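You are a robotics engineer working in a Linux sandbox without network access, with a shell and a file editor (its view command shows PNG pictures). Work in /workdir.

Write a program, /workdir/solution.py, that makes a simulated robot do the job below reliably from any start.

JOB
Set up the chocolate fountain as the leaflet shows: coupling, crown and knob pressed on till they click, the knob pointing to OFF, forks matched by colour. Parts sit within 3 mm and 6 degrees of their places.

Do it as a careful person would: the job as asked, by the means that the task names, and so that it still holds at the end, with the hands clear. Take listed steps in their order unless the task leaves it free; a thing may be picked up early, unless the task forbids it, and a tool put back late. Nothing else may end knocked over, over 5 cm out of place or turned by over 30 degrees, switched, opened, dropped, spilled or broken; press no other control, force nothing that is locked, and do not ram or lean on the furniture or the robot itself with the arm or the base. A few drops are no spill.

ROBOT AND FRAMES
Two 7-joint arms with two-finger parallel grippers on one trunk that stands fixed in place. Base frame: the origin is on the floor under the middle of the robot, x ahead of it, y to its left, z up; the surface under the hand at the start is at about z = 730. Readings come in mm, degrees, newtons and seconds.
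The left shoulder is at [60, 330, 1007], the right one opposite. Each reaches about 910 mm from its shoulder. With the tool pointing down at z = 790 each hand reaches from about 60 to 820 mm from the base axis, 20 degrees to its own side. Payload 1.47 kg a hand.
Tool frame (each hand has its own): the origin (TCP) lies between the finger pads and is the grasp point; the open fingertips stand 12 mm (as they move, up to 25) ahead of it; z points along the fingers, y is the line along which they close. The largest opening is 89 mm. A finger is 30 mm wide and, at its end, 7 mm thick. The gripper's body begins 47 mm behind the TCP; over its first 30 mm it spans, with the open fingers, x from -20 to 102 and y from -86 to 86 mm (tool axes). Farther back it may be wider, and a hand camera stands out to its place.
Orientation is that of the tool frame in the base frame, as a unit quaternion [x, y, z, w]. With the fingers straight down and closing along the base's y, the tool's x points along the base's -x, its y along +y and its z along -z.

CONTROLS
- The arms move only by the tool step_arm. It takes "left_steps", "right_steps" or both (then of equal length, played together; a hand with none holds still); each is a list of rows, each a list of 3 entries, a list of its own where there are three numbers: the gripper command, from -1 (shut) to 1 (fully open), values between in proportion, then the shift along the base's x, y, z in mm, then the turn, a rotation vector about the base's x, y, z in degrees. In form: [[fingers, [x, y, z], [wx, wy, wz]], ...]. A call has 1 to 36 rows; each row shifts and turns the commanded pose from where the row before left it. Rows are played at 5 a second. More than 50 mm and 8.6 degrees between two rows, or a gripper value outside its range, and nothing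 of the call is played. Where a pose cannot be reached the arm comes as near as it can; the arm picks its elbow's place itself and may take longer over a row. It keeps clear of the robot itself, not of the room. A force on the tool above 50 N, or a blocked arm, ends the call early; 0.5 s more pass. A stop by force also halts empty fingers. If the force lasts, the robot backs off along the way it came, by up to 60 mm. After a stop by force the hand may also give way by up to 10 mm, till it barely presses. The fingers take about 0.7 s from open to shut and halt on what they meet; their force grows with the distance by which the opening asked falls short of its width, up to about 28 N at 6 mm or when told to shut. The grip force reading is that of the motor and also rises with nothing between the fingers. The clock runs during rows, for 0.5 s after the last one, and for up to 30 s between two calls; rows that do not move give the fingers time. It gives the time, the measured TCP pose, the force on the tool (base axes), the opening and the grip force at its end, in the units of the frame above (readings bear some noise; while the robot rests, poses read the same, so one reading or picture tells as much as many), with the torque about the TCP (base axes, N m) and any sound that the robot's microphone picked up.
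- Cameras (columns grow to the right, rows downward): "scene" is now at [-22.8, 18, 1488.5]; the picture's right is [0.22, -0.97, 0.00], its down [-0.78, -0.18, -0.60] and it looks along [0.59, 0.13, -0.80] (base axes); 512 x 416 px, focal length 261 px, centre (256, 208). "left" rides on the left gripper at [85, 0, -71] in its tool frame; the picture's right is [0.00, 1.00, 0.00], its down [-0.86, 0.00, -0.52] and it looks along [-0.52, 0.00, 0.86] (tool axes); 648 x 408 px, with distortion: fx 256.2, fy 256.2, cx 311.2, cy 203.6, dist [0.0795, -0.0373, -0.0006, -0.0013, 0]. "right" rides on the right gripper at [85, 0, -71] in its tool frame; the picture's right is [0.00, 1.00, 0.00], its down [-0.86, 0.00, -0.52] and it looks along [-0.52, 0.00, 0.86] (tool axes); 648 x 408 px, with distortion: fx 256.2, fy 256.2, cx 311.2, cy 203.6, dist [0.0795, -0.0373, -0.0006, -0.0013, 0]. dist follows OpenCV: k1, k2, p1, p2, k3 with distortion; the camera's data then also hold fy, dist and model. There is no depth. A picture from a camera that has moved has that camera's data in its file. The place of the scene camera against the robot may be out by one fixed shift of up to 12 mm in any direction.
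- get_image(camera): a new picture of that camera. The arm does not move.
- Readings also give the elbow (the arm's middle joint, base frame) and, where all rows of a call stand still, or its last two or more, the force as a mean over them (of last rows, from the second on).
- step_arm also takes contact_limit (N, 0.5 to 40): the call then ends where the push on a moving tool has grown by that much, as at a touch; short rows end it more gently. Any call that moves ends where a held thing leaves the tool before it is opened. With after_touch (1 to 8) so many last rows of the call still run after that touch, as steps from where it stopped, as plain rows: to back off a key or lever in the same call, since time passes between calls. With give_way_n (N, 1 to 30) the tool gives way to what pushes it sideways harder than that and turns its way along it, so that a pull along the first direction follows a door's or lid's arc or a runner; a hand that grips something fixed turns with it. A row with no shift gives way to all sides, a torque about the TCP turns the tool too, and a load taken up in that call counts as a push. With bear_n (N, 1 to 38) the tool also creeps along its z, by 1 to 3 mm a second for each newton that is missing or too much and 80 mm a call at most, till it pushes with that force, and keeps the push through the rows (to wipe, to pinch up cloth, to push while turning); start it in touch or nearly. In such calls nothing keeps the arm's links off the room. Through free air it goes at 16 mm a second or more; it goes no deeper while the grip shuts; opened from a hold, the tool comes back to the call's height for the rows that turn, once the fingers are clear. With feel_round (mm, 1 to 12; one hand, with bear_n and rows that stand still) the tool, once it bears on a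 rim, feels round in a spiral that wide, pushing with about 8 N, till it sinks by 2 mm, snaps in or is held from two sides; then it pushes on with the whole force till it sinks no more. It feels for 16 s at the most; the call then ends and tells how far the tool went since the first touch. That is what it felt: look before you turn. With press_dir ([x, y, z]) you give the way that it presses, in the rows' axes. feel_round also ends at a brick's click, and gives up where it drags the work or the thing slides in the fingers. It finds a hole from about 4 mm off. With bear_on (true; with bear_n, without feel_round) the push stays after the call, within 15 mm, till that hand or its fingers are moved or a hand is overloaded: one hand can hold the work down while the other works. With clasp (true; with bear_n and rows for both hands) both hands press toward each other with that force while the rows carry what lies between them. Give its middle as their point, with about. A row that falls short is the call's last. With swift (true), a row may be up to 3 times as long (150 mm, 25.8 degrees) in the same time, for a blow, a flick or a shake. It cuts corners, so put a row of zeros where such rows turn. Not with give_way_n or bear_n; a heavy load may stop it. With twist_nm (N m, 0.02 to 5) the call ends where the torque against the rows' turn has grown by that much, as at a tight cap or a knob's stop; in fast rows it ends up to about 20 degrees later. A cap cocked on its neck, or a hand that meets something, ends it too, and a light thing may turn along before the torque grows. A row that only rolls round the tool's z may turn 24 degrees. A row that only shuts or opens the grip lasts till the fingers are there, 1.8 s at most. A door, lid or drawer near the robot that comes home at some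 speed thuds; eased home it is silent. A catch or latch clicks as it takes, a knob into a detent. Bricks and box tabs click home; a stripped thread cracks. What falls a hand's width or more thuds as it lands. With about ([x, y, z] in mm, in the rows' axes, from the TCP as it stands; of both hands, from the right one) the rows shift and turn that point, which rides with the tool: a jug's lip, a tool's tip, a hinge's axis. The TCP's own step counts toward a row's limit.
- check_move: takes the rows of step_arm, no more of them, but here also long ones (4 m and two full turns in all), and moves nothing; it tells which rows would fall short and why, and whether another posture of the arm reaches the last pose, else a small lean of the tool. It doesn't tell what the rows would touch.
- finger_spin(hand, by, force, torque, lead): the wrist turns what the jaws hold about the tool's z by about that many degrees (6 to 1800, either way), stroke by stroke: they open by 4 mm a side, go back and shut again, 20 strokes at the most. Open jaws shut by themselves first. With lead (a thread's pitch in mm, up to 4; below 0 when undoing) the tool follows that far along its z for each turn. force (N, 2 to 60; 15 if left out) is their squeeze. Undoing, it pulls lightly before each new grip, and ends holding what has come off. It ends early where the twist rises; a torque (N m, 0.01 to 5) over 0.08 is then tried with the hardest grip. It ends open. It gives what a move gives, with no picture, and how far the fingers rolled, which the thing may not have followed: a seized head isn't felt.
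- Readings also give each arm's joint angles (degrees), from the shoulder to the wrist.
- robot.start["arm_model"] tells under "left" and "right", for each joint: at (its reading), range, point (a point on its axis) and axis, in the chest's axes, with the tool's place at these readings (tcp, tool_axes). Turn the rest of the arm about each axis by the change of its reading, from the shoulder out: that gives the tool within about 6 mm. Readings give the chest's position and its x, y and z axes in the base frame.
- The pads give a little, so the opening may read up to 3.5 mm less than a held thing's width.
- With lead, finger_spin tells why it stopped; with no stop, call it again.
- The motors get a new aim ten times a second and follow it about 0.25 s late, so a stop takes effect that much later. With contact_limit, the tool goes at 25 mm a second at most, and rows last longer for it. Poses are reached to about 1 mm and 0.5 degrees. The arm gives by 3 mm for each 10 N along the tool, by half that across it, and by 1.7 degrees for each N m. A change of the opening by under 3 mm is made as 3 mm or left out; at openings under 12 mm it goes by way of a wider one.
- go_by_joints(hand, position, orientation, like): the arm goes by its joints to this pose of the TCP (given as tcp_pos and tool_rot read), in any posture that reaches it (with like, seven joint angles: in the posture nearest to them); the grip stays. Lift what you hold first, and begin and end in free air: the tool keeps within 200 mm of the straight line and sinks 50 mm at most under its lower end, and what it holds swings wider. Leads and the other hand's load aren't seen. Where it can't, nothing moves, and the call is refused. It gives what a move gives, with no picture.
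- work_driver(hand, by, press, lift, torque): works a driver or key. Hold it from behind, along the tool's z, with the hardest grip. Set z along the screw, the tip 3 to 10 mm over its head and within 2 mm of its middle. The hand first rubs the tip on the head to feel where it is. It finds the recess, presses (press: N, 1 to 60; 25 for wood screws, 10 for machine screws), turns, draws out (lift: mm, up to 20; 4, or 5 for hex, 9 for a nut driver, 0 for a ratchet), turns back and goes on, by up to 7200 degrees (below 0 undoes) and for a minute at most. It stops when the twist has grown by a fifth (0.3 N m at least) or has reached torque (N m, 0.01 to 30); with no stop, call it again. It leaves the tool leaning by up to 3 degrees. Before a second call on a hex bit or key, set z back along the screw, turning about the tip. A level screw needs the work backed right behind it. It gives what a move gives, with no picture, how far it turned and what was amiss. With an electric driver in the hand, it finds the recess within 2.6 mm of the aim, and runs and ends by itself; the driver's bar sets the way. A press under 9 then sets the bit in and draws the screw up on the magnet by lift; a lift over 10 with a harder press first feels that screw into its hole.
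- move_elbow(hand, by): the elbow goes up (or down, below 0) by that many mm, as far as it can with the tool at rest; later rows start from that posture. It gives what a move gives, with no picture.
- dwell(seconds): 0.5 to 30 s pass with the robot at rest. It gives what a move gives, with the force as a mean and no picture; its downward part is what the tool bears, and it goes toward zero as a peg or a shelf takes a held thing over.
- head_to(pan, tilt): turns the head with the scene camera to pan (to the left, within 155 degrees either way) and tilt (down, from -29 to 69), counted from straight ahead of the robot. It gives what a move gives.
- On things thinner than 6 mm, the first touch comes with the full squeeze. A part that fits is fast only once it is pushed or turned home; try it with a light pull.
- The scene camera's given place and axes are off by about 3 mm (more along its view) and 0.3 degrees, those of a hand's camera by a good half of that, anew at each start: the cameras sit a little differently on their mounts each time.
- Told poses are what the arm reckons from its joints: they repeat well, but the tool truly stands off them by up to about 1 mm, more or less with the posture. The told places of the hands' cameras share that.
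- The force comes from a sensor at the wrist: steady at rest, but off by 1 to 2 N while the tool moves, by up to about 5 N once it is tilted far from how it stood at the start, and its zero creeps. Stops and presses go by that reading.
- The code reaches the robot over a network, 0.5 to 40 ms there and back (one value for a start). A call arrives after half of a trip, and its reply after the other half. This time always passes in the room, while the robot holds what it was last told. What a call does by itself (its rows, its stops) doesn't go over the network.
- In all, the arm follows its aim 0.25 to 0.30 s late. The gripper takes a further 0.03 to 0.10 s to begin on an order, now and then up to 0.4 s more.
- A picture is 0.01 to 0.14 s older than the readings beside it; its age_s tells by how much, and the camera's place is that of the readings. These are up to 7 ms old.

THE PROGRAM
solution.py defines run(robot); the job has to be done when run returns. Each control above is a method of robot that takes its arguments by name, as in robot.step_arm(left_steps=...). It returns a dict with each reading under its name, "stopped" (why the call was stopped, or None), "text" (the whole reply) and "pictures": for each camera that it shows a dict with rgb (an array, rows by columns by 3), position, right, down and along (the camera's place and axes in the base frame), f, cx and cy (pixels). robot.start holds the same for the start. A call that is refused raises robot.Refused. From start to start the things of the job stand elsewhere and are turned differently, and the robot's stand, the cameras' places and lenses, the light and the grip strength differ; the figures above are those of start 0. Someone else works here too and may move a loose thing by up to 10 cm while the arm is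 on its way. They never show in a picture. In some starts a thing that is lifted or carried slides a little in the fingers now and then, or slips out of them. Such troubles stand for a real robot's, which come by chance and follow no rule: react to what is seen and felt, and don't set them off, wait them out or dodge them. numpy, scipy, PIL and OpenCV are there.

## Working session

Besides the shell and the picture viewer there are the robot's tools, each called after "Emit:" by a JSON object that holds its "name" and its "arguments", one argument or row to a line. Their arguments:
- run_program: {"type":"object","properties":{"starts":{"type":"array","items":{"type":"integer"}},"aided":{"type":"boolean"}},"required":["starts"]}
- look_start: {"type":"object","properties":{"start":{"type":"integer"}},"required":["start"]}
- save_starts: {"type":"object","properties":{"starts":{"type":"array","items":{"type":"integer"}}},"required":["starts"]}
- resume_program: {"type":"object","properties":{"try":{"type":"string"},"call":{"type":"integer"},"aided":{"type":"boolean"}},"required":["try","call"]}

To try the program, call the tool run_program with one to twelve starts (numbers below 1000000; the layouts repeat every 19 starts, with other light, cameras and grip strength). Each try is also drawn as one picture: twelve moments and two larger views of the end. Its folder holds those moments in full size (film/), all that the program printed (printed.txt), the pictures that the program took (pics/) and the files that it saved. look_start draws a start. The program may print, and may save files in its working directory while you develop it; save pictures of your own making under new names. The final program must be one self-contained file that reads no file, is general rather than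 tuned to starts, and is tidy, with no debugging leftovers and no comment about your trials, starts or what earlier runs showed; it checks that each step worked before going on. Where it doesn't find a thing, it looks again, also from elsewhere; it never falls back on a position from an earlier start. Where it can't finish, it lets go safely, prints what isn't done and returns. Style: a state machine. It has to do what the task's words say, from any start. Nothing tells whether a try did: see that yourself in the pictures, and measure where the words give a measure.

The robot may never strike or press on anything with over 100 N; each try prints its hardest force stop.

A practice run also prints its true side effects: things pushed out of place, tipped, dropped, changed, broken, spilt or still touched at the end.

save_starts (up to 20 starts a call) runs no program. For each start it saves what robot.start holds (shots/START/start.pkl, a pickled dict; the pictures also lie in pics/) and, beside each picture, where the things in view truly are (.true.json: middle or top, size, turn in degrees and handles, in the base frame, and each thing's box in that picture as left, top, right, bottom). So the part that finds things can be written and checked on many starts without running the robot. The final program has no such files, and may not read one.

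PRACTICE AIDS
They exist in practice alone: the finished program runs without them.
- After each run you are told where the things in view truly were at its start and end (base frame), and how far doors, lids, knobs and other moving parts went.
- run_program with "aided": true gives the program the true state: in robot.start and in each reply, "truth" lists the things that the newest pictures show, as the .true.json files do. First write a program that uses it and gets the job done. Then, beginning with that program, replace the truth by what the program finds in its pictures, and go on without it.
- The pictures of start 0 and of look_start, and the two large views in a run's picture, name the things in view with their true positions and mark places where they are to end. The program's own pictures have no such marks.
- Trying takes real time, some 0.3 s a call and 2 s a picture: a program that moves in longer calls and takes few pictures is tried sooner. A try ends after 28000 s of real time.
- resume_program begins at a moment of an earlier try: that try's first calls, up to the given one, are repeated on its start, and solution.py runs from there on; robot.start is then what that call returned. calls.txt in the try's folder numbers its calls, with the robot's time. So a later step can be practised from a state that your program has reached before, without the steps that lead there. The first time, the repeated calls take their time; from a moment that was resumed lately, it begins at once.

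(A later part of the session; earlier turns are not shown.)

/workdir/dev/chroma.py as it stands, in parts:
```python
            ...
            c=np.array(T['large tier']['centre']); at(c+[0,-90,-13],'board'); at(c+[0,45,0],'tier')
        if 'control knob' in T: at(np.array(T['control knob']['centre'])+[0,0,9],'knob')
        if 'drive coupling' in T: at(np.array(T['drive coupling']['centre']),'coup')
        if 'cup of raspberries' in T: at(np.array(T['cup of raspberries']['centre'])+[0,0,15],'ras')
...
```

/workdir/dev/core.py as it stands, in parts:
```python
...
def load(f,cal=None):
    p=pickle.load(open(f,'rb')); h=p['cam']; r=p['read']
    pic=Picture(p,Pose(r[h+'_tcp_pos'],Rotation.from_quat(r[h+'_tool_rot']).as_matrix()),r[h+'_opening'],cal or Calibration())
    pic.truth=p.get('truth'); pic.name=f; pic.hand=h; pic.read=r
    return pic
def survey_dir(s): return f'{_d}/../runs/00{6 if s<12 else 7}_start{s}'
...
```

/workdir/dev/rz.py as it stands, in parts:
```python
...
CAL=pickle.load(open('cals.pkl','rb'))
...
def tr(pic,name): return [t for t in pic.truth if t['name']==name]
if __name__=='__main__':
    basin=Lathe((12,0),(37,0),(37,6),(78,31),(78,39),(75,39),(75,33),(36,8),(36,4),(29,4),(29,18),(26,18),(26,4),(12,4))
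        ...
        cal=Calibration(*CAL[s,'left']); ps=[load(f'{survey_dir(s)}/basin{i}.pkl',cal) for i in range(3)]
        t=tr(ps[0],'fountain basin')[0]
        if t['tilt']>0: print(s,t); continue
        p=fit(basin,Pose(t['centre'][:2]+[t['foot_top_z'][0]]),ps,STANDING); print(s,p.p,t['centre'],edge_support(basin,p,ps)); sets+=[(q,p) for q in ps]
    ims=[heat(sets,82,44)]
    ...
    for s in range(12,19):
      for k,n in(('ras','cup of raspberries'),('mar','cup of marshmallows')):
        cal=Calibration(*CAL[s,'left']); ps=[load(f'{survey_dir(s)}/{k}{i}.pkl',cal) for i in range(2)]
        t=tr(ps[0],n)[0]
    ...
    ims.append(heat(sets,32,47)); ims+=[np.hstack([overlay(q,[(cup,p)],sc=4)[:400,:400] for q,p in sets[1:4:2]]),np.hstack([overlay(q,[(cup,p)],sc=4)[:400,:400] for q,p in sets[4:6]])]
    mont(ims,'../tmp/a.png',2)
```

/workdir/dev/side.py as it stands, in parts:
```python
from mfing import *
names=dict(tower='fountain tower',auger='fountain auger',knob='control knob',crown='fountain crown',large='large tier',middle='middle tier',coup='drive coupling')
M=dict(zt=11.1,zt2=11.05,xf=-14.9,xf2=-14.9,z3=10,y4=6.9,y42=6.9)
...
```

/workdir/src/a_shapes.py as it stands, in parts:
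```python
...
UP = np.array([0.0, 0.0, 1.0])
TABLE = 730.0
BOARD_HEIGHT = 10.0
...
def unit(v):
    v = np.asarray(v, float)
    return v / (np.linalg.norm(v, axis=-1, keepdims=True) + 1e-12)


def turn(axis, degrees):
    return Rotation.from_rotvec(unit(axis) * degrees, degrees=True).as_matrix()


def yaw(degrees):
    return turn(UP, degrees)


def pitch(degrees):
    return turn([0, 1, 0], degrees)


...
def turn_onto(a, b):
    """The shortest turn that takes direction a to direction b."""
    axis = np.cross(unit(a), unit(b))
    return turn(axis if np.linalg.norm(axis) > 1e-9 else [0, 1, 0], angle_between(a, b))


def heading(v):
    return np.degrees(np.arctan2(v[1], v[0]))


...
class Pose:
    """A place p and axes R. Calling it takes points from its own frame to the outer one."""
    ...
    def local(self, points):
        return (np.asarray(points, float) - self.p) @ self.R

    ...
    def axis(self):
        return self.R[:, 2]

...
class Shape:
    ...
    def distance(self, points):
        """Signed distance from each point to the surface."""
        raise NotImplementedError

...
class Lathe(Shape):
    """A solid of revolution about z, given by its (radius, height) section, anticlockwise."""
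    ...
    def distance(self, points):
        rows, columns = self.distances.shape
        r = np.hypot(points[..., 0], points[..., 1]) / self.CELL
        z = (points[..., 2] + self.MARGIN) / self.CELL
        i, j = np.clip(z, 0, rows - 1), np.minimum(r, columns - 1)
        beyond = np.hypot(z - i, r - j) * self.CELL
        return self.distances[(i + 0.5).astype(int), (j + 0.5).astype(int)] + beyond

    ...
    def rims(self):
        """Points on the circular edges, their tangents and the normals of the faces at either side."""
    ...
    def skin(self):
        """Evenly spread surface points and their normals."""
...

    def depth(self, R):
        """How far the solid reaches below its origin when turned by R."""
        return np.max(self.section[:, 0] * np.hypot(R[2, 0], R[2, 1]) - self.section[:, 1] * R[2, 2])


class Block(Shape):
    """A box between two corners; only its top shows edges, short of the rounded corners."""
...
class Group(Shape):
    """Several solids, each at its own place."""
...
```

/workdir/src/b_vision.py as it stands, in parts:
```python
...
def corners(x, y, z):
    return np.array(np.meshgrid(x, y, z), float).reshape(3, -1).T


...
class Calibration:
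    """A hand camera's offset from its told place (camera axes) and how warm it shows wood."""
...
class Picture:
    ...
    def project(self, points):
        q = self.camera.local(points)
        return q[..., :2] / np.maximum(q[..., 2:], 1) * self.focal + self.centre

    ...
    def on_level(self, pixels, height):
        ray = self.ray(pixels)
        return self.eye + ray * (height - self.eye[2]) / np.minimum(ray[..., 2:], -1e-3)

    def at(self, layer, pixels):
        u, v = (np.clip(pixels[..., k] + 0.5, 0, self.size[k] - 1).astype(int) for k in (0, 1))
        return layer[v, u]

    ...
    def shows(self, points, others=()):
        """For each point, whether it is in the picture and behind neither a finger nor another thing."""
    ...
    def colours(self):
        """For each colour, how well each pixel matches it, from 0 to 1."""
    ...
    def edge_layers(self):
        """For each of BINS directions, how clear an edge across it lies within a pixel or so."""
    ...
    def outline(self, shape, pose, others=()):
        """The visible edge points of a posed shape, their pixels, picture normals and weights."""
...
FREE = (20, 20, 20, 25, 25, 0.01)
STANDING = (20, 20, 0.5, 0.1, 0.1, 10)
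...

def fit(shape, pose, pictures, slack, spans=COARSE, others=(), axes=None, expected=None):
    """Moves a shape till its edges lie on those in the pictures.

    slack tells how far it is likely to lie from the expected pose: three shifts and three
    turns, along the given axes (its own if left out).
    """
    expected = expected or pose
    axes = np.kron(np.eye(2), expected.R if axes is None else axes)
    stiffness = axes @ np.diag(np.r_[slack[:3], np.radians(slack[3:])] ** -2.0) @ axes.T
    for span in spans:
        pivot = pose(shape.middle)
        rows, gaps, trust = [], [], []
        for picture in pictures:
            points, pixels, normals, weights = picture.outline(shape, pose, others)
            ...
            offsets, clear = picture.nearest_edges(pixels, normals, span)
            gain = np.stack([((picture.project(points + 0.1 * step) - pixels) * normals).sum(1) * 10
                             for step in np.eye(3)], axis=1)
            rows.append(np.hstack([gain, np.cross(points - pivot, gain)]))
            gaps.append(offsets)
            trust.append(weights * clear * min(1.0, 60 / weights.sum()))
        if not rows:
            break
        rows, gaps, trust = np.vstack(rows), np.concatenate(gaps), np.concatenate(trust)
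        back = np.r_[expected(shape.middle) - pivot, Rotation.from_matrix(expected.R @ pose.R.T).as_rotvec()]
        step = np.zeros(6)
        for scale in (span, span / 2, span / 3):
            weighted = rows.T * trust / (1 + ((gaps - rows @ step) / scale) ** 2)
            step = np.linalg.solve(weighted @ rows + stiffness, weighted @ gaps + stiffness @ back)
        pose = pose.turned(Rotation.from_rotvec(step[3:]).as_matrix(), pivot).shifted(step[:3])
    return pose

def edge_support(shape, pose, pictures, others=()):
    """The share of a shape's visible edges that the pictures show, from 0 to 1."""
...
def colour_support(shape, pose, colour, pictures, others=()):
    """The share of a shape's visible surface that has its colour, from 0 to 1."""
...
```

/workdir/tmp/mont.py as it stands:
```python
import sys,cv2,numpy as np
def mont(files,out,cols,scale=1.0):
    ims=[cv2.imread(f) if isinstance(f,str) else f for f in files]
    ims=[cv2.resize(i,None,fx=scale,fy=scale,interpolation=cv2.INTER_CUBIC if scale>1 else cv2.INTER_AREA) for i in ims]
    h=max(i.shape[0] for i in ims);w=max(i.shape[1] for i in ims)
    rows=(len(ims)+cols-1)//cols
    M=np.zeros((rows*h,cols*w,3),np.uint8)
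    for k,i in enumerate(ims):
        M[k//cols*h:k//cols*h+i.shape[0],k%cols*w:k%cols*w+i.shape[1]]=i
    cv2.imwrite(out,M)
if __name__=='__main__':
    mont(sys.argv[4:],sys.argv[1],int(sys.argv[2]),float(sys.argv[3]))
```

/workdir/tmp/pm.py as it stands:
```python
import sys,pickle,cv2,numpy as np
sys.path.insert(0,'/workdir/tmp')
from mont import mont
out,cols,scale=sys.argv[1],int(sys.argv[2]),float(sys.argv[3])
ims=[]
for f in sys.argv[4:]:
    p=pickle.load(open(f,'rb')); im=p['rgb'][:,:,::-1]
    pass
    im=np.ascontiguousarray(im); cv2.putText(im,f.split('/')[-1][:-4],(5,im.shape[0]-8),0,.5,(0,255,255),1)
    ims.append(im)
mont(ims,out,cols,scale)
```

View /workdir/tmp/a.png

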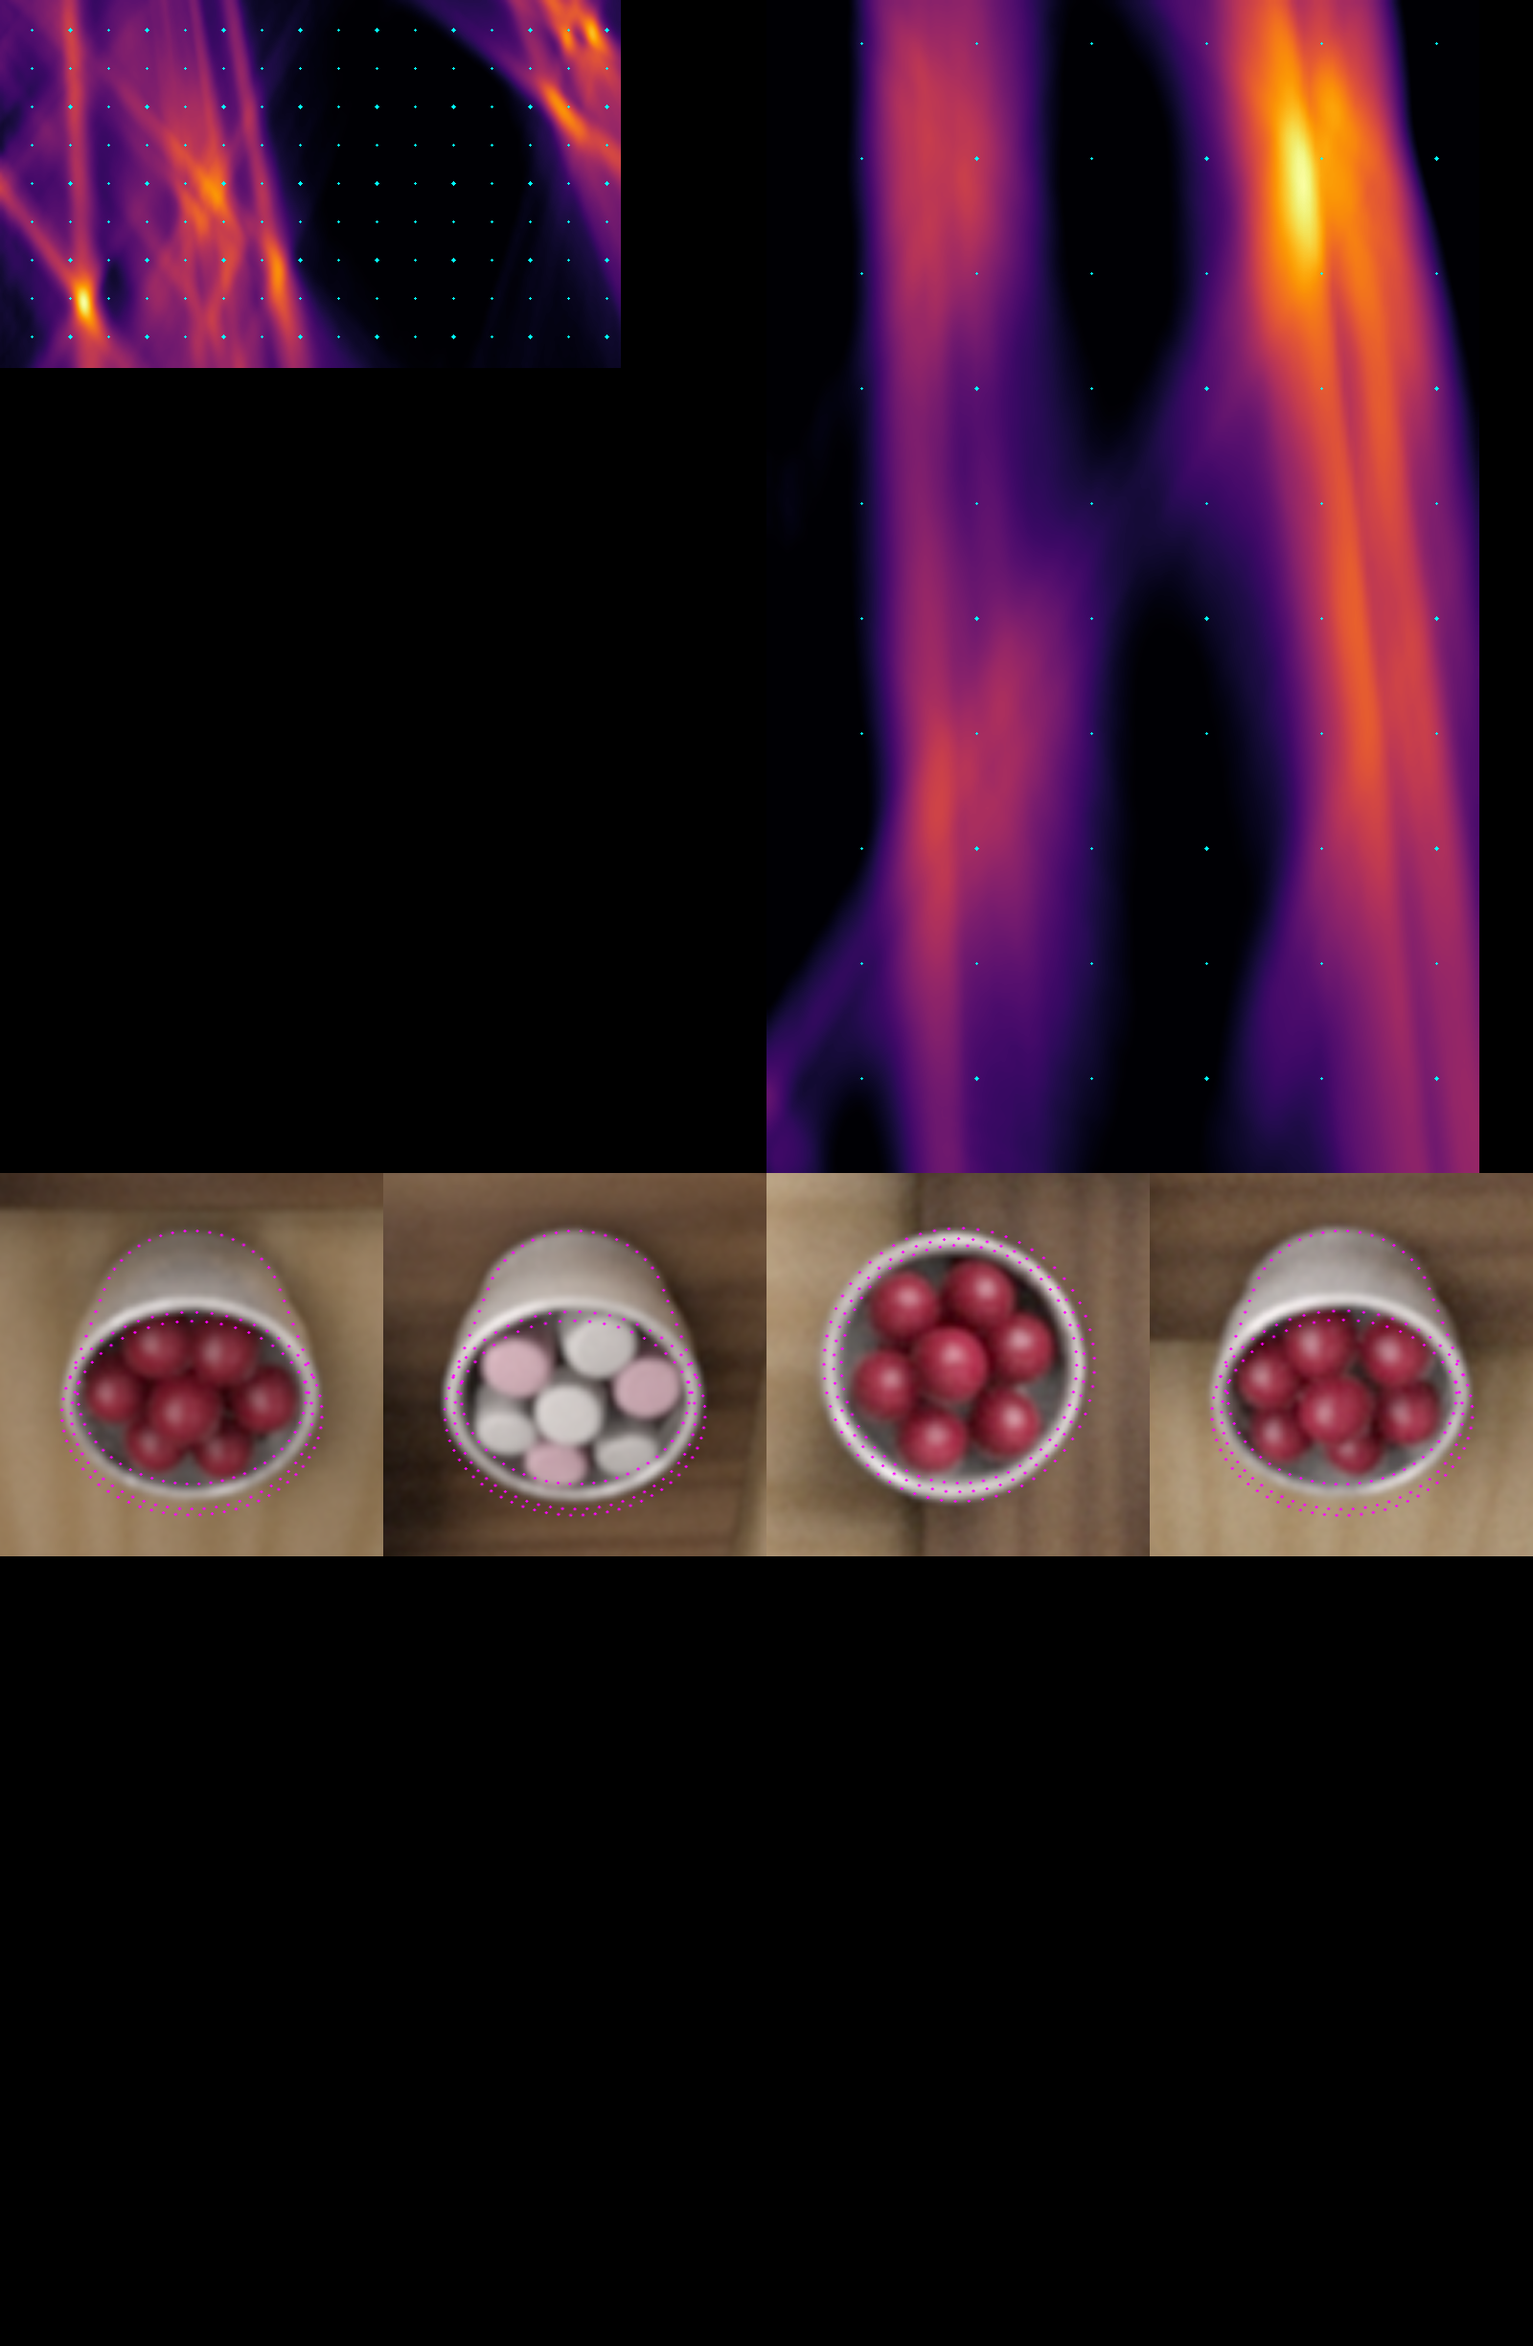

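```bash
cd /workdir/dev && cat > opt.py <<'EOF'
from rz import *
def optimise(make,x,sets,slack=STANDING,steps=(1,.5,.25)):
    x=np.array(x,float)
    def val(x,refit=False):
        sh=make(*x)
        for S in sets:
            if refit: S[1]=fit(sh,S[1],S[0],slack,FINE,expected=S[2])
        return np.mean([edge_support(sh,fit(sh,S[1],S[0],slack,(2,),expected=S[2]),S[0]) for S in sets])
    for st in steps:
      for rep in range(2):
        best=val(x,True)
        for k in range(len(x)):
            for d in (st,-st):
                y=x.copy();y[k]+=d;v=val(y)
                if v>best: best,x=v,y;break
    print(x,round(best,3)); return x
if __name__=='__main__':
    sets=[]
    for s in range(12,19):
      for k,n in(('ras','cup of raspberries'),('mar','cup of marshmallows')):
        cal=Calibration(*CAL[s,'left']); ps=[load(f'{survey_dir(s)}/{k}{i}.pkl',cal) for i in range(2)]
        t=tr(ps[0],n)[0]
        if t['tilt']==0: p=Pose(t['centre'][:2]+[t['foot_top_z'][0]]); sets.append([ps,p,p])
    optimise(lambda a,b,c,h:Lathe((0,0),(a,0),(b,h),(c,h),(c-2,h-12),(0,h-12)),[22,27.3,24.8,38],sets[:8])
    ims=[]
    for s,n in ((12,'basin1'),(13,'basin1'),(15,'basin2')):
        p=load(f'{survey_dir(s)}/{n}.pkl',Calibration(*CAL[s,'left']))
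        for t in sorted(tr(p,'fondue fork'),key=lambda t:t['centre'][1])[:2]:
            c=np.array(t['centre']);e=unit(np.cross(UP,p.eye-c));sc=5
            Z,X=np.meshgrid(np.arange(70,-70,-1/sc),np.arange(-25,25,1/sc),indexing='ij')
            uv=p.project(c+X[...,None]*e+Z[...,None]*UP).astype(np.float32)
            im=cv2.remap(p.rgb,uv[...,0],uv[...,1],cv2.INTER_CUBIC)[:,:,::-1]; im=np.ascontiguousarray((255*(np.clip(im,0,255)/255.)**.55).astype(np.uint8))
            for a in range(-20,21,10):
                for b in range(0,131,10): cv2.circle(im,((a+25)*sc,int((70+60.5-b)*sc)),1+(b%50==0),(0,255,255),-1)
            ims.append(im); print(t['centre'],p.eye-c)
    mont(ims,'../tmp/a.png',6)
EOF
time python3 opt.py; cd ..; python3 tmp/pm.py tmp/b.png 4 0.7 runs/006_start3/sv*.pkl
```

```text
[23.25 27.55 24.8  36.75] 0.622
[679.0, 386.0, 801.0] [-102.17  -87.48  121.37]
[679.0, 442.0, 801.0] [-102.17 -143.48  121.37]
[729.0, 286.0, 801.0] [-116.05  -61.09  122.25]
[729.0, 342.0, 801.0] [-116.05 -117.09  122.25]
[629.0, 286.0, 801.0] [-216.83  -54.19  114.93]
[629.0, 342.0, 801.0] [-216.83 -110.19  114.93]
real	0m4.119s
user	0m4.138s
sys	0m0.160s
```

View /workdir/tmp/a.png

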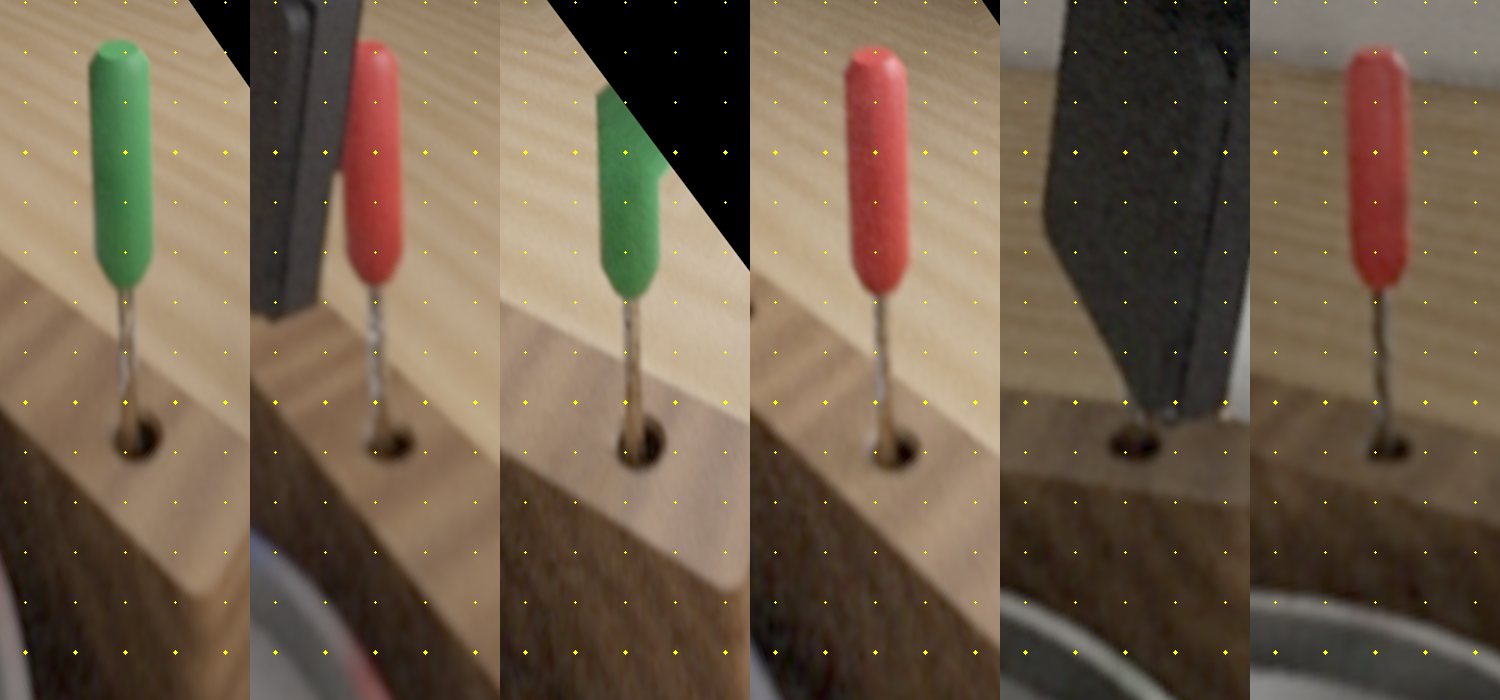

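View /workdir/tmp/b.png

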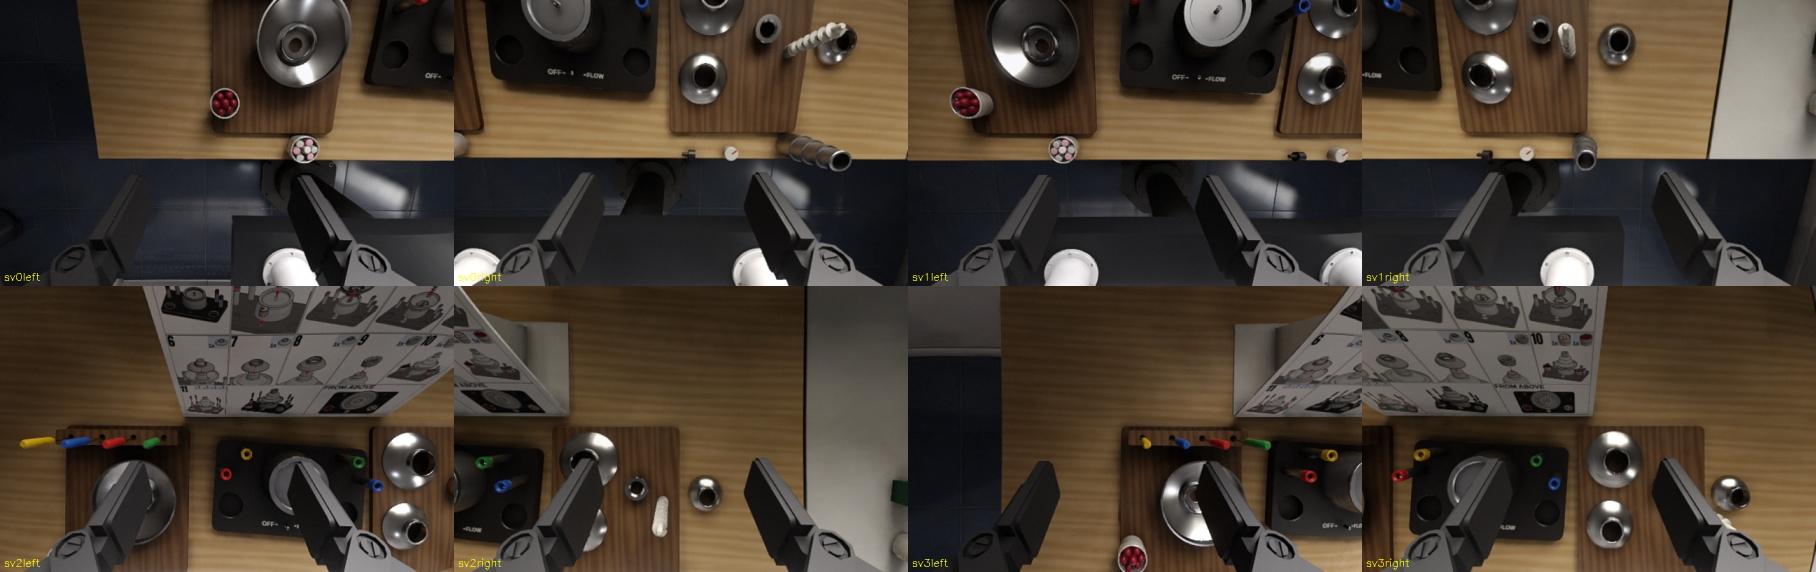

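```bash
cd /workdir/src && cat >> a_shapes.py <<'EOF'
# ---------------------------------------------------------------- the things of the job

def tier(rim, collar):
    knee = (rim + collar) / 2 + 1
    return Lathe((collar - 4, 15), (knee, 9), (rim - 2, 0), (rim, 0), (rim, 2.5), (knee, 13), (collar, 18),
                 (collar, 26), (collar - 4, 26))


CUP = Lathe((0, 0), (23, 0), (27.5, 37), (24.8, 37), (24, 28), (0, 28))
FORK = Lathe((0, 0), (1.5, 0), (1.5, 73), (3, 73), (6, 80), (6, 117), (4, 121), (0, 121))
TUBE = Lathe((4.5, 20), (8, 20), (8, 62), (9.5, 62), (9.5, 72), (8, 72), (4.5, 67))
TUBES = [(12, 130), (50, 96), (50, -96), (12, -130)]
WELLS = [(-61.5, 113), (-61.5, -113)]
STEM = (-93, 0)

# The base's frame stands on the table under the drive shaft: x to the back, y to the left.
BASE = Group((Block((-115, -150, 0), (70, 150, 20)), (0, 0, 0)),
             (Lathe((0, 20), (52, 20), (52, 66), (41, 66), (38.5, 63.5), (38.5, 60), (3.7, 60), (3.7, 72), (0, 72)),
              (0, 0, 0)),
             (Lathe((0, 20), (3, 20), (3, 31), (0, 31)), (*STEM, 0)),
             *[(Lathe((0, 19), (24.6, 19), (24.6, 20), (0, 20)), (*well, 0)) for well in WELLS],
             *[(TUBE, (*tube, 0)) for tube in TUBES])
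TIER_BOARD = Group((Block((-155, -130, 0), (155, 130, BOARD_HEIGHT)), (0, 0, 0)))
FORK_BOARD = Group((Block((-155, -125, 0), (155, 125, BOARD_HEIGHT)), (0, 0, 0)),
                   (Block((-15, -112, 0), (15, 112, 40)), (130, 0, BOARD_HEIGHT)))


@dataclass(eq=False)
class Part:
    name: str
    shape: Lathe
    colour: str
    band: tuple                  # where it is gripped: lowest and highest level, and the width there
    seat: tuple                  # its origin when assembled, in the base's frame
    travel: float                # how far it slides down onto its seat
    clicks: bool = False
    pose: Pose = None
    placed: bool = False


def parts_of_leaflet():
    """The parts in the order in which the leaflet puts them on."""
    return [
        Part("knob", Lathe((0, 0), (14.4, 0), (14.4, 18), (0, 18)), "white", (0, 18, 28.8), (*STEM, 21), 10, True),
        Part("coupling", Lathe((0, 12), (4.2, 12), (4.2, 2), (6.3, 0), (10.5, 0), (10.5, 14), (3.6, 14), (3.6, 28),
                               (0, 28)), "black", (0, 14, 21), (0, 0, 60), 12, True),
        Part("basin", Lathe((12, 0), (38, 0), (38, 6), (78, 27), (78, 39), (75, 39), (74, 29), (37, 9), (37, 4.5),
                            (29, 4.5), (29, 19), (26, 17), (26, 4.5), (12, 4.5)), "steel", (7, 19, 58), (0, 0, 60), 28),
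        Part("auger", Lathe((0, 0), (11, 0), (11, 100), (5, 100), (5, 106), (2.7, 112), (0, 112)), "white",
             (60, 100, 22), (0, 0, 74), 14),
        Part("tower", Lathe((14.5, 0), (25, 0), (25, 47), (22, 47), (22, 76), (19, 76), (19, 105), (16, 105),
                            (16, 125), (12.5, 125), (12.5, 2)), "steel", (105, 125, 32), (0, 0, 64.5), 122),
        Part("large tier", tier(58, 26.5), "steel", (18, 26, 53), (0, 0, 96), 94),
        Part("middle tier", tier(48, 23.5), "steel", (18, 26, 47), (0, 0, 125), 65),
        Part("small tier", tier(38, 20.5), "steel", (18, 26, 41), (0, 0, 154), 36),
        Part("crown", Lathe((18.5, 0), (20, 0), (20, 9), (22.4, 9), (22.4, 18), (15, 18), (12, 15), (12, 9),
                            (16.5, 9), (16.5, 2)), "steel", (9, 18, 44.8), (0, 0, 180.5), 9, True),
        Part("raspberries", CUP, "any", (14, 37, 54), (*WELLS[0], 12), 8),
        Part("marshmallows", CUP, "any", (14, 37, 54), (*WELLS[1], 12), 8),
        *[Part(f"{colour} fork", FORK, colour, (82, 117, 12), None, 52) for colour in ("green", "blue", "yellow", "red")],
    ]


EOF
cat >> b_vision.py <<'EOF'
def surround_support(shape, pose, pictures, others=()):
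    """The share of wood in a band round a shape's outline, from 0 to 1."""
    found, total = 0.0, 1.0
    for picture in pictures:
        pixels = picture.project(pose(shape.rims[0]))
        directions = unit(np.c_[np.cos(np.arange(24) * np.pi / 12), np.sin(np.arange(24) * np.pi / 12)])
        band = pixels[(pixels @ directions.T).argmax(0)] + 4 * directions
        seen = picture.at(picture.valid & ~picture.fingers, band)
        found += picture.at(picture.colours["wood"], band)[seen].sum()
        total += seen.sum()
    return found / total


def fruit_share(pose, pictures):
    """How much of what a cup holds is red."""
    points = pose(corners(np.linspace(-13, 13, 6), np.linspace(-13, 13, 6), [35]))
    red = [picture.at(picture.colours["red"], picture.project(points))[picture.shows(points)] for picture in pictures]
    return np.concatenate(red).sum() / max(sum(map(len, red)), 1)


def likeness(part, pose, pictures, others=()):
    """How much the pictures look like the part at this pose, from 0 to 1."""
    rating = edge_support(part.shape, pose, pictures, others)
    rating *= np.sqrt(colour_support(part.shape, pose, part.colour, pictures, others))
    if part.shape is CUP and (fruit_share(pose, pictures) > 0.3) != (part.name == "raspberries"):
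        rating *= 0.3
    return rating


# ---------------------------------------------------------------- searching

def sweep(shape, R, places, picture, others=()):
    """For each place, the share of the shape's edges that the picture shows if it stands there."""
    ratings = np.zeros(len(places))
    cells = np.unique(np.round(places[:, :2] / max(50, shape.reach / 2)), axis=0, return_inverse=True)[1].ravel()
    for cell in range(cells.max() + 1):
        members = np.flatnonzero(cells == cell)
        pose = Pose(places[members].mean(0), R)
        points, _, normals, weights = picture.outline(shape, pose)
        every = max(len(points) // 80, 1)
        points, normals, weights = points[::every], normals[::every], weights[::every]
        bins = np.round(np.arctan2(normals[:, 1], normals[:, 0]) / np.pi * picture.BINS).astype(int) % picture.BINS
        pixels = picture.project(points + (places[members] - pose.p)[:, None])
        u, v = (np.clip(pixels[..., k] + 0.5, 0, picture.size[k] - 1).astype(int) for k in (0, 1))
        ratings[members] = picture.edge_layers[v, u, bins] @ weights / (weights.sum() + 8)
    return ratings


def peaks(ratings, places, apart, count):
    """Indices of the best rated places that lie some way from each other."""
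    ratings, best = ratings.copy(), []
    while len(best) < count and len(ratings) and ratings.max() > 0:
        best.append(ratings.argmax())
        ratings[np.linalg.norm(places - places[best[-1]], axis=1) < apart] = 0
    return best


def places_in_view(picture, step, height, area):
    low, high = area
    places = corners(np.arange(low[0], high[0], step), np.arange(low[1], high[1], step), [height])
    return places[picture.at(picture.valid & ~picture.fingers, picture.project(places))]


def find_base(pictures):
    """The base's pose, from pairs of coloured rings that lie as far apart as two of its tubes."""
    guesses = []
    for picture in pictures:
        rings = []
        for colour in ("red", "yellow", "green", "blue"):
            mask = (picture.colours[colour] > 0.5) & picture.valid & ~picture.fingers
            _, _, stats, centres = cv2.connectedComponentsWithStats(mask.astype(np.uint8))
            large = [k for k in np.argsort(-stats[:, 4])[1:5] if stats[k, 4] > 25]
            rings += [picture.on_level(centres[k], TABLE + 68)[:2] for k in large]
        for k, a in enumerate(rings):
            for b in rings[:k]:
                for c, d in ((np.array(c), np.array(d)) for c in TUBES for d in TUBES):
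                    if np.linalg.norm(c - d) > 100 and abs(np.linalg.norm(a - b) - np.linalg.norm(c - d)) < 8:
                        R = yaw(heading(a - b) - heading(c - d))
                        pose = Pose(np.r_[(a + b) / 2 - R[:2, :2] @ (c + d) / 2, TABLE], R)
                        guesses.append((sweep(BASE, R, pose.p[None], picture)[0], pose))
    poses = [fit(BASE, pose, pictures, STANDING) for _, pose in sorted(guesses, key=lambda g: -g[0])[:5]]
    return max(((edge_support(BASE, pose, pictures), pose) for pose in poses), key=lambda g: g[0], default=(0, None))


def find_board(shape, pictures, area):
    """A board's pose: its outline, with wood inside that is darker than the wood outside."""
    half = shape.members[0][0].half
    border = np.vstack([corners([-1, 1], np.linspace(-0.8, 0.8, 6), [0]), corners(np.linspace(-0.8, 0.8, 6), [-1, 1], [0])])
    outward = np.trunc(border)
    guesses = []
    for picture in pictures:
        places = places_in_view(picture, 4, TABLE, area)
        if len(places):
            inner, outer = (picture.project(places[:, None] + border * half + outward * by + UP * BOARD_HEIGHT)
                            for by in (-7, 14))
            light, wood = picture.colours["light"], picture.colours["wood"]
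            darker = (picture.at(light, outer) > 1.15 * picture.at(light, inner)) * picture.at(wood, inner)
            places = places[darker.mean(1) > 0.45]
        if len(places):
            ratings = sweep(shape, np.eye(3), places, picture)
            guesses += [Pose(places[k]) for k in peaks(ratings, places, 30, 2)]
    poses = [fit(shape, pose, pictures, STANDING) for pose in guesses]
    return sorted(((edge_support(shape, pose, pictures), pose) for pose in poses), key=lambda g: -g[0])


def guesses_for(part, turns, pictures, area, floor, count):
    """The likeliest rough poses of a part that rests, turned in one of these ways, on floor(places)."""
    shape, ratings, middles, rotations = part.shape, [], [], []
    probes = shape.skin[0][5::11] - shape.middle
    for picture in pictures:
        ground = places_in_view(picture, 3, TABLE, area)
        ground[:, 2] = floor(ground)
        colour = picture.colours[part.colour] * (picture.valid & ~picture.fingers)
        for R in turns:
            places = ground + UP * (shape.depth(R) + (R @ shape.middle)[2])
            for some in (probes[::4], probes):
                share = picture.at(colour, picture.project(places[:, None] + some @ R.T)).mean(1)
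                places, share = places[share > 0.3], share[share > 0.3]
            if len(places):
                rating = sweep(shape, R, places - R @ shape.middle, picture) * np.sqrt(share)
                for k in peaks(rating, places, shape.radius, count):
                    ratings.append(rating[k]), middles.append(places[k]), rotations.append(R)
    best = peaks(np.array(ratings), np.array(middles), shape.radius / 2, count)
    return [Pose(middles[k] - rotations[k] @ shape.middle, rotations[k]) for k in best]


EOF
cd ../dev && cat > tfind.py <<'EOF'
from core import *
CAL=pickle.load(open('cals.pkl','rb'))
def survey(s): return [load(f'{survey_dir(s)}/sv{i}{h}.pkl',Calibration(*CAL[s,h])) for i in range(4) for h in('left','right')]
def alltruth(ps):
    T={}
    for p in ps:
        for t in p.truth: T[t['name'],tuple(t['centre'])]=t
    return list(T.values())
AREA=((200,-700),(950,800))
if __name__=='__main__':
  for s in map(int,sys.argv[1:]):
    ps=survey(s); T=alltruth(ps); t0=time.time()
    r,b=find_base(ps); tb=[t for t in T if t['name']=='fountain base'][0]
    print(s,'base %.2f'%r,b(BASE.middle)[:2]-tb['centre'][:2],round(heading(b.R[:,0])-90-tb['yaw'],1),end=' ')
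    for sh in (TIER_BOARD,FORK_BOARD):
        g=find_board(sh,ps,AREA); o=[]
        for r,p in g:
            if all(np.linalg.norm(p.p-q.p)>5 for _,q in o): o.append((r,p))
        print('|',*['%.2f (%.0f %.0f %.1f)'%(r,*p.p[:2],heading(p.R[:,0])) for r,p in o[:3]],end=' ')
    print([t['centre'][:2] for t in T if t['name']=='fondue fork'][:1],round(time.time()-t0,1))
EOF
python3 tfind.py $(seq 0 18)
```

```text
0 base 0.53 [ 2.03 -0.62] -0.3 | 0.60 (552 -145 -0.1) 0.51 (552 476 0.1) 0.50 (543 476 0.0) | 0.63 (553 471 0.0) 0.56 (543 471 -0.0) 0.43 (510 471 0.1) [[679.0, 554.0]] 6.9
1 base 0.58 [1.08 1.83] 0.5 | 0.59 (551 -194 -0.1) 0.58 (541 427 -0.0) 0.52 (550 418 0.1) | 0.72 (550 423 -0.0) 0.62 (541 422 -0.1) 0.50 (494 423 -0.1) [[679.0, 392.0]] 7.8
2 base 0.53 [-0.31 -0.71] -0.0 | 0.61 (591 -194 0.5) 0.53 (600 426 0.1) 0.52 (542 -194 0.3) | 0.62 (601 422 0.1) 0.50 (592 422 -0.0) 0.50 (565 422 0.2) [[729.0, 392.0]] 7.1
3 base 0.53 [0.34 0.7 ] 0.3 | 0.55 (552 394 -0.5) 0.55 (542 394 -0.5) 0.53 (551 -243 -0.4) | 0.62 (552 389 -0.5) 0.37 (551 -248 -0.1) 0.32 (551 -237 -0.0) [[681.0, 471.0]] 7.8
4 base 0.53 [1.29 1.77] 0.4 | 0.64 (502 -144 -0.1) 0.55 (500 477 -0.0) 0.52 (500 466 -0.1) | 0.57 (500 472 -0.0) 0.49 (532 472 -0.1) 0.43 (451 472 0.0) [[629.0, 442.0]] 6.8
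5 base 0.50 [ 0.26 -0.33] 0.1 | 0.49 (649 386 0.6) 0.44 (640 386 0.5) 0.44 (651 -245 -0.0) | 0.51 (650 381 0.3) 0.47 (640 381 0.4) 0.40 (614 381 0.5) [[779.0, 354.0]] 7.4
6 base 0.43 [-1.45  1.27] -0.7 | 0.55 (548 -243 0.2) 0.51 (541 377 0.1) 0.49 (536 -243 0.3) | 0.54 (551 372 0.4) 0.49 (541 372 0.2) 0.40 (590 372 0.2) [[679.0, 454.0]] 7.9
7 base 0.59 [0.23 0.  ] 0.3 | 0.58 (550 -244 -0.1) 0.54 (550 376 1.4) 0.53 (495 -244 -0.2) | 0.66 (550 371 1.4) 0.43 (519 370 1.2) 0.41 (509 370 1.4) [[677.0, 457.0]] 7.8
8 base 0.54 [ 0.74 -0.66] -0.4 | 0.61 (501 -195 0.0) 0.52 (502 424 -0.1) 0.50 (446 -195 0.1) | 0.54 (502 420 -0.1) 0.42 (502 -199 -0.0) 0.39 (502 -191 -0.1) [[629.0, 392.0]] 7.4
9 base 0.54 [1.2  1.19] 0.4 | 0.60 (602 -144 -0.1) 0.53 (601 467 -0.0) 0.51 (601 477 0.0) | 0.64 (601 472 -0.0) 0.51 (593 472 -0.1) 0.36 (602 -149 0.0) [[729.0, 442.0]] 7.1
10 base 0.52 [-0.05 -0.53] 0.1 | 0.56 (541 376 0.0) 0.55 (550 376 0.0) 0.48 (494 376 0.1) | 0.69 (551 371 0.0) 0.51 (590 371 0.1) 0.49 (494 371 0.1) [[679.0, 454.0]] 8.1
11 base 0.57 [0.38 0.53] 0.5 | 0.56 (601 -196 0.0) 0.55 (601 416 -0.1) 0.54 (543 -196 -0.0) | 0.65 (602 421 -0.2) 0.57 (592 421 -0.2) 0.48 (637 421 -0.3) [[729.0, 504.0]] 7.8
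12 base 0.54 [1.79 0.29] 0.5 | 0.62 (552 -145 0.0) 0.53 (550 476 0.3) 0.49 (550 465 0.3) | 0.61 (550 471 0.3) 0.54 (541 471 0.1) 0.40 (520 471 0.1) [[679.0, 386.0]] 7.1
13 base 0.53 [-0.18  0.4 ] -0.1 | 0.53 (601 -243 0.2) 0.48 (600 376 0.5) 0.47 (600 364 0.1) | 0.48 (601 372 -0.1) 0.42 (592 372 -0.0) 0.41 (564 372 0.1) [[729.0, 454.0]] 7.9
14 base 0.49 [ 0.8 -0.8] 0.1 | 0.63 (601 533 0.2) 0.51 (601 -96 -0.3) 0.51 (564 533 0.3) | 0.61 (601 528 0.3) 0.45 (564 528 0.3) 0.43 (593 528 0.3) [[728.0, 614.0]] 6.6
15 base 0.58 [ 0.73 -0.18] 0.0 | 0.56 (502 -245 0.9) 0.51 (499 375 -0.0) 0.49 (499 364 0.0) | 0.52 (500 370 0.0) 0.48 (490 370 -0.1) 0.39 (502 -250 1.0) [[629.0, 342.0]] 6.9
16 base 0.44 [0.18 0.48] 1.2 | 0.57 (451 -144 -0.0) 0.47 (449 477 -0.3) 0.45 (426 477 -0.2) | 0.56 (450 472 -0.2) 0.44 (423 472 -0.1) 0.38 (407 472 0.1) [[579.0, 442.0]] 6.8
17 base 0.58 [1.88 0.12] -0.1 | 0.60 (552 -145 -0.1) 0.57 (543 476 -0.0) 0.56 (551 476 0.1) | 0.67 (552 471 0.0) 0.61 (542 471 -0.0) 0.49 (591 472 0.0) [[679.0, 554.0]] 7.3
18 base 0.62 [-0.14  0.98] -0.4 | 0.71 (450 -145 -0.1) 0.53 (450 476 -0.2) 0.50 (466 119 -0.3) | 0.59 (452 471 -0.2) 0.53 (425 471 -0.2) 0.53 (468 471 -0.1) [[579.0, 442.0]] 6.0
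```

```bash
cd /workdir/src && python3 - <<'EOF'
s=open('a_shapes.py').read()
s=s.replace('''    def depth(self, R):
        """How far the solid reaches below its origin when turned by R."""
        return np.max(self.section[:, 0] * np.hypot(R[2, 0], R[2, 1]) - self.section[:, 1] * R[2, 2])
''','''    def lowest(self, R):
        """The point that is lowest when the solid is turned by R."""
        points = np.outer(self.section[:, 0], -unit(R[2] * [1, 1, 0])) + np.outer(self.section[:, 1], UP)
        return points[(points @ R[2]).argmin()]

    def resting(self, middle, R, level):
        """The pose with its middle over the given one and its lowest point at the level."""
        return Pose([*(middle - R @ self.middle)[:2], level - R[2] @ self.lowest(R)], R)
''')
open('a_shapes.py','w').write(s)
s=open('b_vision.py').read()
s=s.replace("axes=None, expected=None):","axes=None, expected=None, level=None):")
s=s.replace("turns, along the given axes (its own if left out).\n","turns, along the given axes (its own if left out). With a level, it rests on that level.\n")
s=s.replace("""        rows, gaps, trust = np.vstack(rows)""","""        if level is not None:
            foot = pose(shape.lowest(pose.R))
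            rows.append([np.r_[UP, np.cross(foot - pivot, UP)] / 4])
            gaps.append([(level - foot[2]) / 4])
            trust.append([30.0])
        rows, gaps, trust = np.vstack(rows)""")
s=s.replace("places = ground + UP * (shape.depth(R) + (R @ shape.middle)[2])","places = ground + UP * (R[2] @ (shape.middle - shape.lowest(R)))")
s+='''def settle(part, guess, pictures, others, levels, thorough):
    """The best rated pose near a guess: flat on one of the levels, or else leaning or lying there."""
    shape, middle = part.shape, guess(part.shape.middle)
    flat = abs(guess.axis[2]) > 0.7
    R = turn_onto(guess.axis, UP * np.sign(guess.axis[2])) @ guess.R if flat else guess.R
    leans = [np.eye(3), guess.R @ R.T] if flat else [np.eye(3)]
    if thorough and flat:
        leans += [turn(yaw(a)[0], np.degrees(np.arctan(0.6 * BOARD_HEIGHT / shape.radius)) * 1.3) for a in range(0, 360, 60)]
    elif thorough:
        across = np.cross(UP, guess.axis)
        leans += [turn(across, 25), turn(across, -25), yaw(15), yaw(-15)]
    results = []
    for level in levels:
        if flat:
            pose = fit(shape, shape.resting(middle, R, level), pictures, STANDING, others=others)
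            results.append((1.06 * likeness(part, pose, pictures, others), pose))
        for lean in leans if level == min(levels) or not flat else []:
            pose = fit(shape, shape.resting(middle, lean @ R, level), pictures, FREE, others=others, level=level)
            results.append((likeness(part, pose, pictures, others), pose))
    return max(results, key=lambda result: result[0])


'''
open('b_vision.py','w').write(s)
EOF
cd ../dev && cat > tparts.py <<'EOF'
from tfind import *
NAME={'knob':'control knob','coupling':'drive coupling','basin':'fountain basin','auger':'fountain auger','tower':'fountain tower','crown':'fountain crown','raspberries':'cup of raspberries','marshmallows':'cup of marshmallows'}
def true_of(part,T):
    if 'fork' in part.name:
        F=sorted([t for t in T if t['name']=='fondue fork'],key=lambda t:t['centre'][1]); k=['green','red','blue','yellow'].index(part.name.split()[0])
        return F[k] if len(F)==4 else None
    return ([t for t in T if t['name']==NAME.get(part.name,part.name)]+[None])[0]
def fixtures(s,ps):
    f=f'fix{s}.pkl'
    if not os.path.exists(f):
        b=find_base(ps)[1]; fb=find_board(FORK_BOARD,ps,AREA)[0][1]; tb=[p for r,p in find_board(TIER_BOARD,ps,AREA) if np.linalg.norm(p.p-fb.p)>200 and np.linalg.norm(p.p-b.p)>200][0]
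        pickle.dump([(p.p,p.R) for p in (b,fb,tb)],open(f,'wb'))
    return [(sh,Pose(*p)) for sh,p in zip((BASE,FORK_BOARD,TIER_BOARD),pickle.load(open(f,'rb')))]
LYING=[yaw(a)@pitch(90) for a in range(0,360,15)]
if __name__=='__main__':
  for s in map(int,sys.argv[1:]):
    ps=survey(s); T=alltruth(ps); fx=fixtures(s,ps); t0=time.time()
    def floor(P):
        z=np.full(len(P),TABLE)
        for sh,p in fx: 
            b=sh.members[0][0]; z=np.where(b.distance(p.local(P*[1,1,0]+UP*(TABLE+5)))<0,TABLE+b.high[2],z)
        return z
    line_=f'{s} '
    for part in parts_of_leaflet():
        t=true_of(part,T); t1=time.time()
        if t is None: continue
        turns=LYING if t['tilt']>60 else [np.eye(3)]
        G=guesses_for(part,turns,ps,AREA,floor,5); res=[]
        for g in G:
            c=g(part.shape.middle); vs=[p for p in ps if p.shows(c[None])[0]]
            if not vs: continue
            lv=sorted(set(floor(c+corners([-1,0,1],[-1,0,1],[0])*part.shape.radius)))
            r,p=settle(part,g,vs,fx[:2],lv,False); sur=surround_support(part.shape,p,vs)
            res.append((r,sur,np.linalg.norm((p(part.shape.middle)-t['centre'])[:2]),p))
        good=[x for x in res if x[2]<8]; bad=[x for x in res if x[2]>=8]
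        g=max(good,key=lambda x:x[0],default=(0,0,99,Pose())); b=max(bad,key=lambda x:x[0]*(.5+x[1]/2),default=(0,0,0))
        line_+='%s %.2f/%.1f|%.2f/%.1f%s '%(part.name[:3],g[0],g[1],b[0],b[1],(' e%.0f t%.0f/%d'%(g[2],g[3].tilt,t['tilt']) if g[2]>3.5 or abs(g[3].tilt-t['tilt'])>6 else '')+(' XX' if b[0]*(.5+b[1]/2)>g[0]*(.5+g[1]/2) else ''))
    print(line_.replace('0.','.'),round(time.time()-t0))
EOF
export OMP_NUM_THREADS=1; (python3 tparts.py $(seq 0 9) > o1.txt &  python3 tparts.py $(seq 10 18) > o2.txt; wait; cat o1.txt o2.txt)
```

```text
Still running in the background as job /tmp/bash_jobs.1000/702f711d8fde (pid 2259).
```

```bash
cd /workdir/dev; cat o1.txt o2.txt; top -bn1 | head -12
```

```text
top - 08:51:30 up  1:05,  0 users,  load average: 2.17, 1.89, 1.19
Tasks: 85 total, 3 running, 82 sleep, 0 d-sleep, 0 stopped, 0 zombie
%Cpu(s):100.0 us,  0.0 sy,  0.0 ni,  0.0 id,  0.0 wa,  0.0 hi,  0.0 si,  0.0 st 
MiB Mem :   3984.7 total,   2708.5 free,   1077.3 used,    418.7 buff/cache     
MiB Swap:      0.0 total,      0.0 free,      0.0 used.   2907.4 avail Mem 

  PID USER      PR  NI    VIRT    RES    SHR S  %CPU  %MEM     TIME+ COMMAND
 2264 agent     20   0  841984 466588  49064 R  97.1  11.4  10:01.75 python3.13
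 2267 agent     20   0  778096 402740  49020 R  97.1   9.9  10:01.41 python3.13
  441 root      20   0   22348  16716   5644 S   4.9   0.4   0:12.42 python3.13
 1315 root      20   0       0      0      0 I   4.9   0.0   0:07.23 kdamond.0
    1 root      10 -10   65048  13036  10128 S   0.0   0.3   0:18.76 process_a+
```

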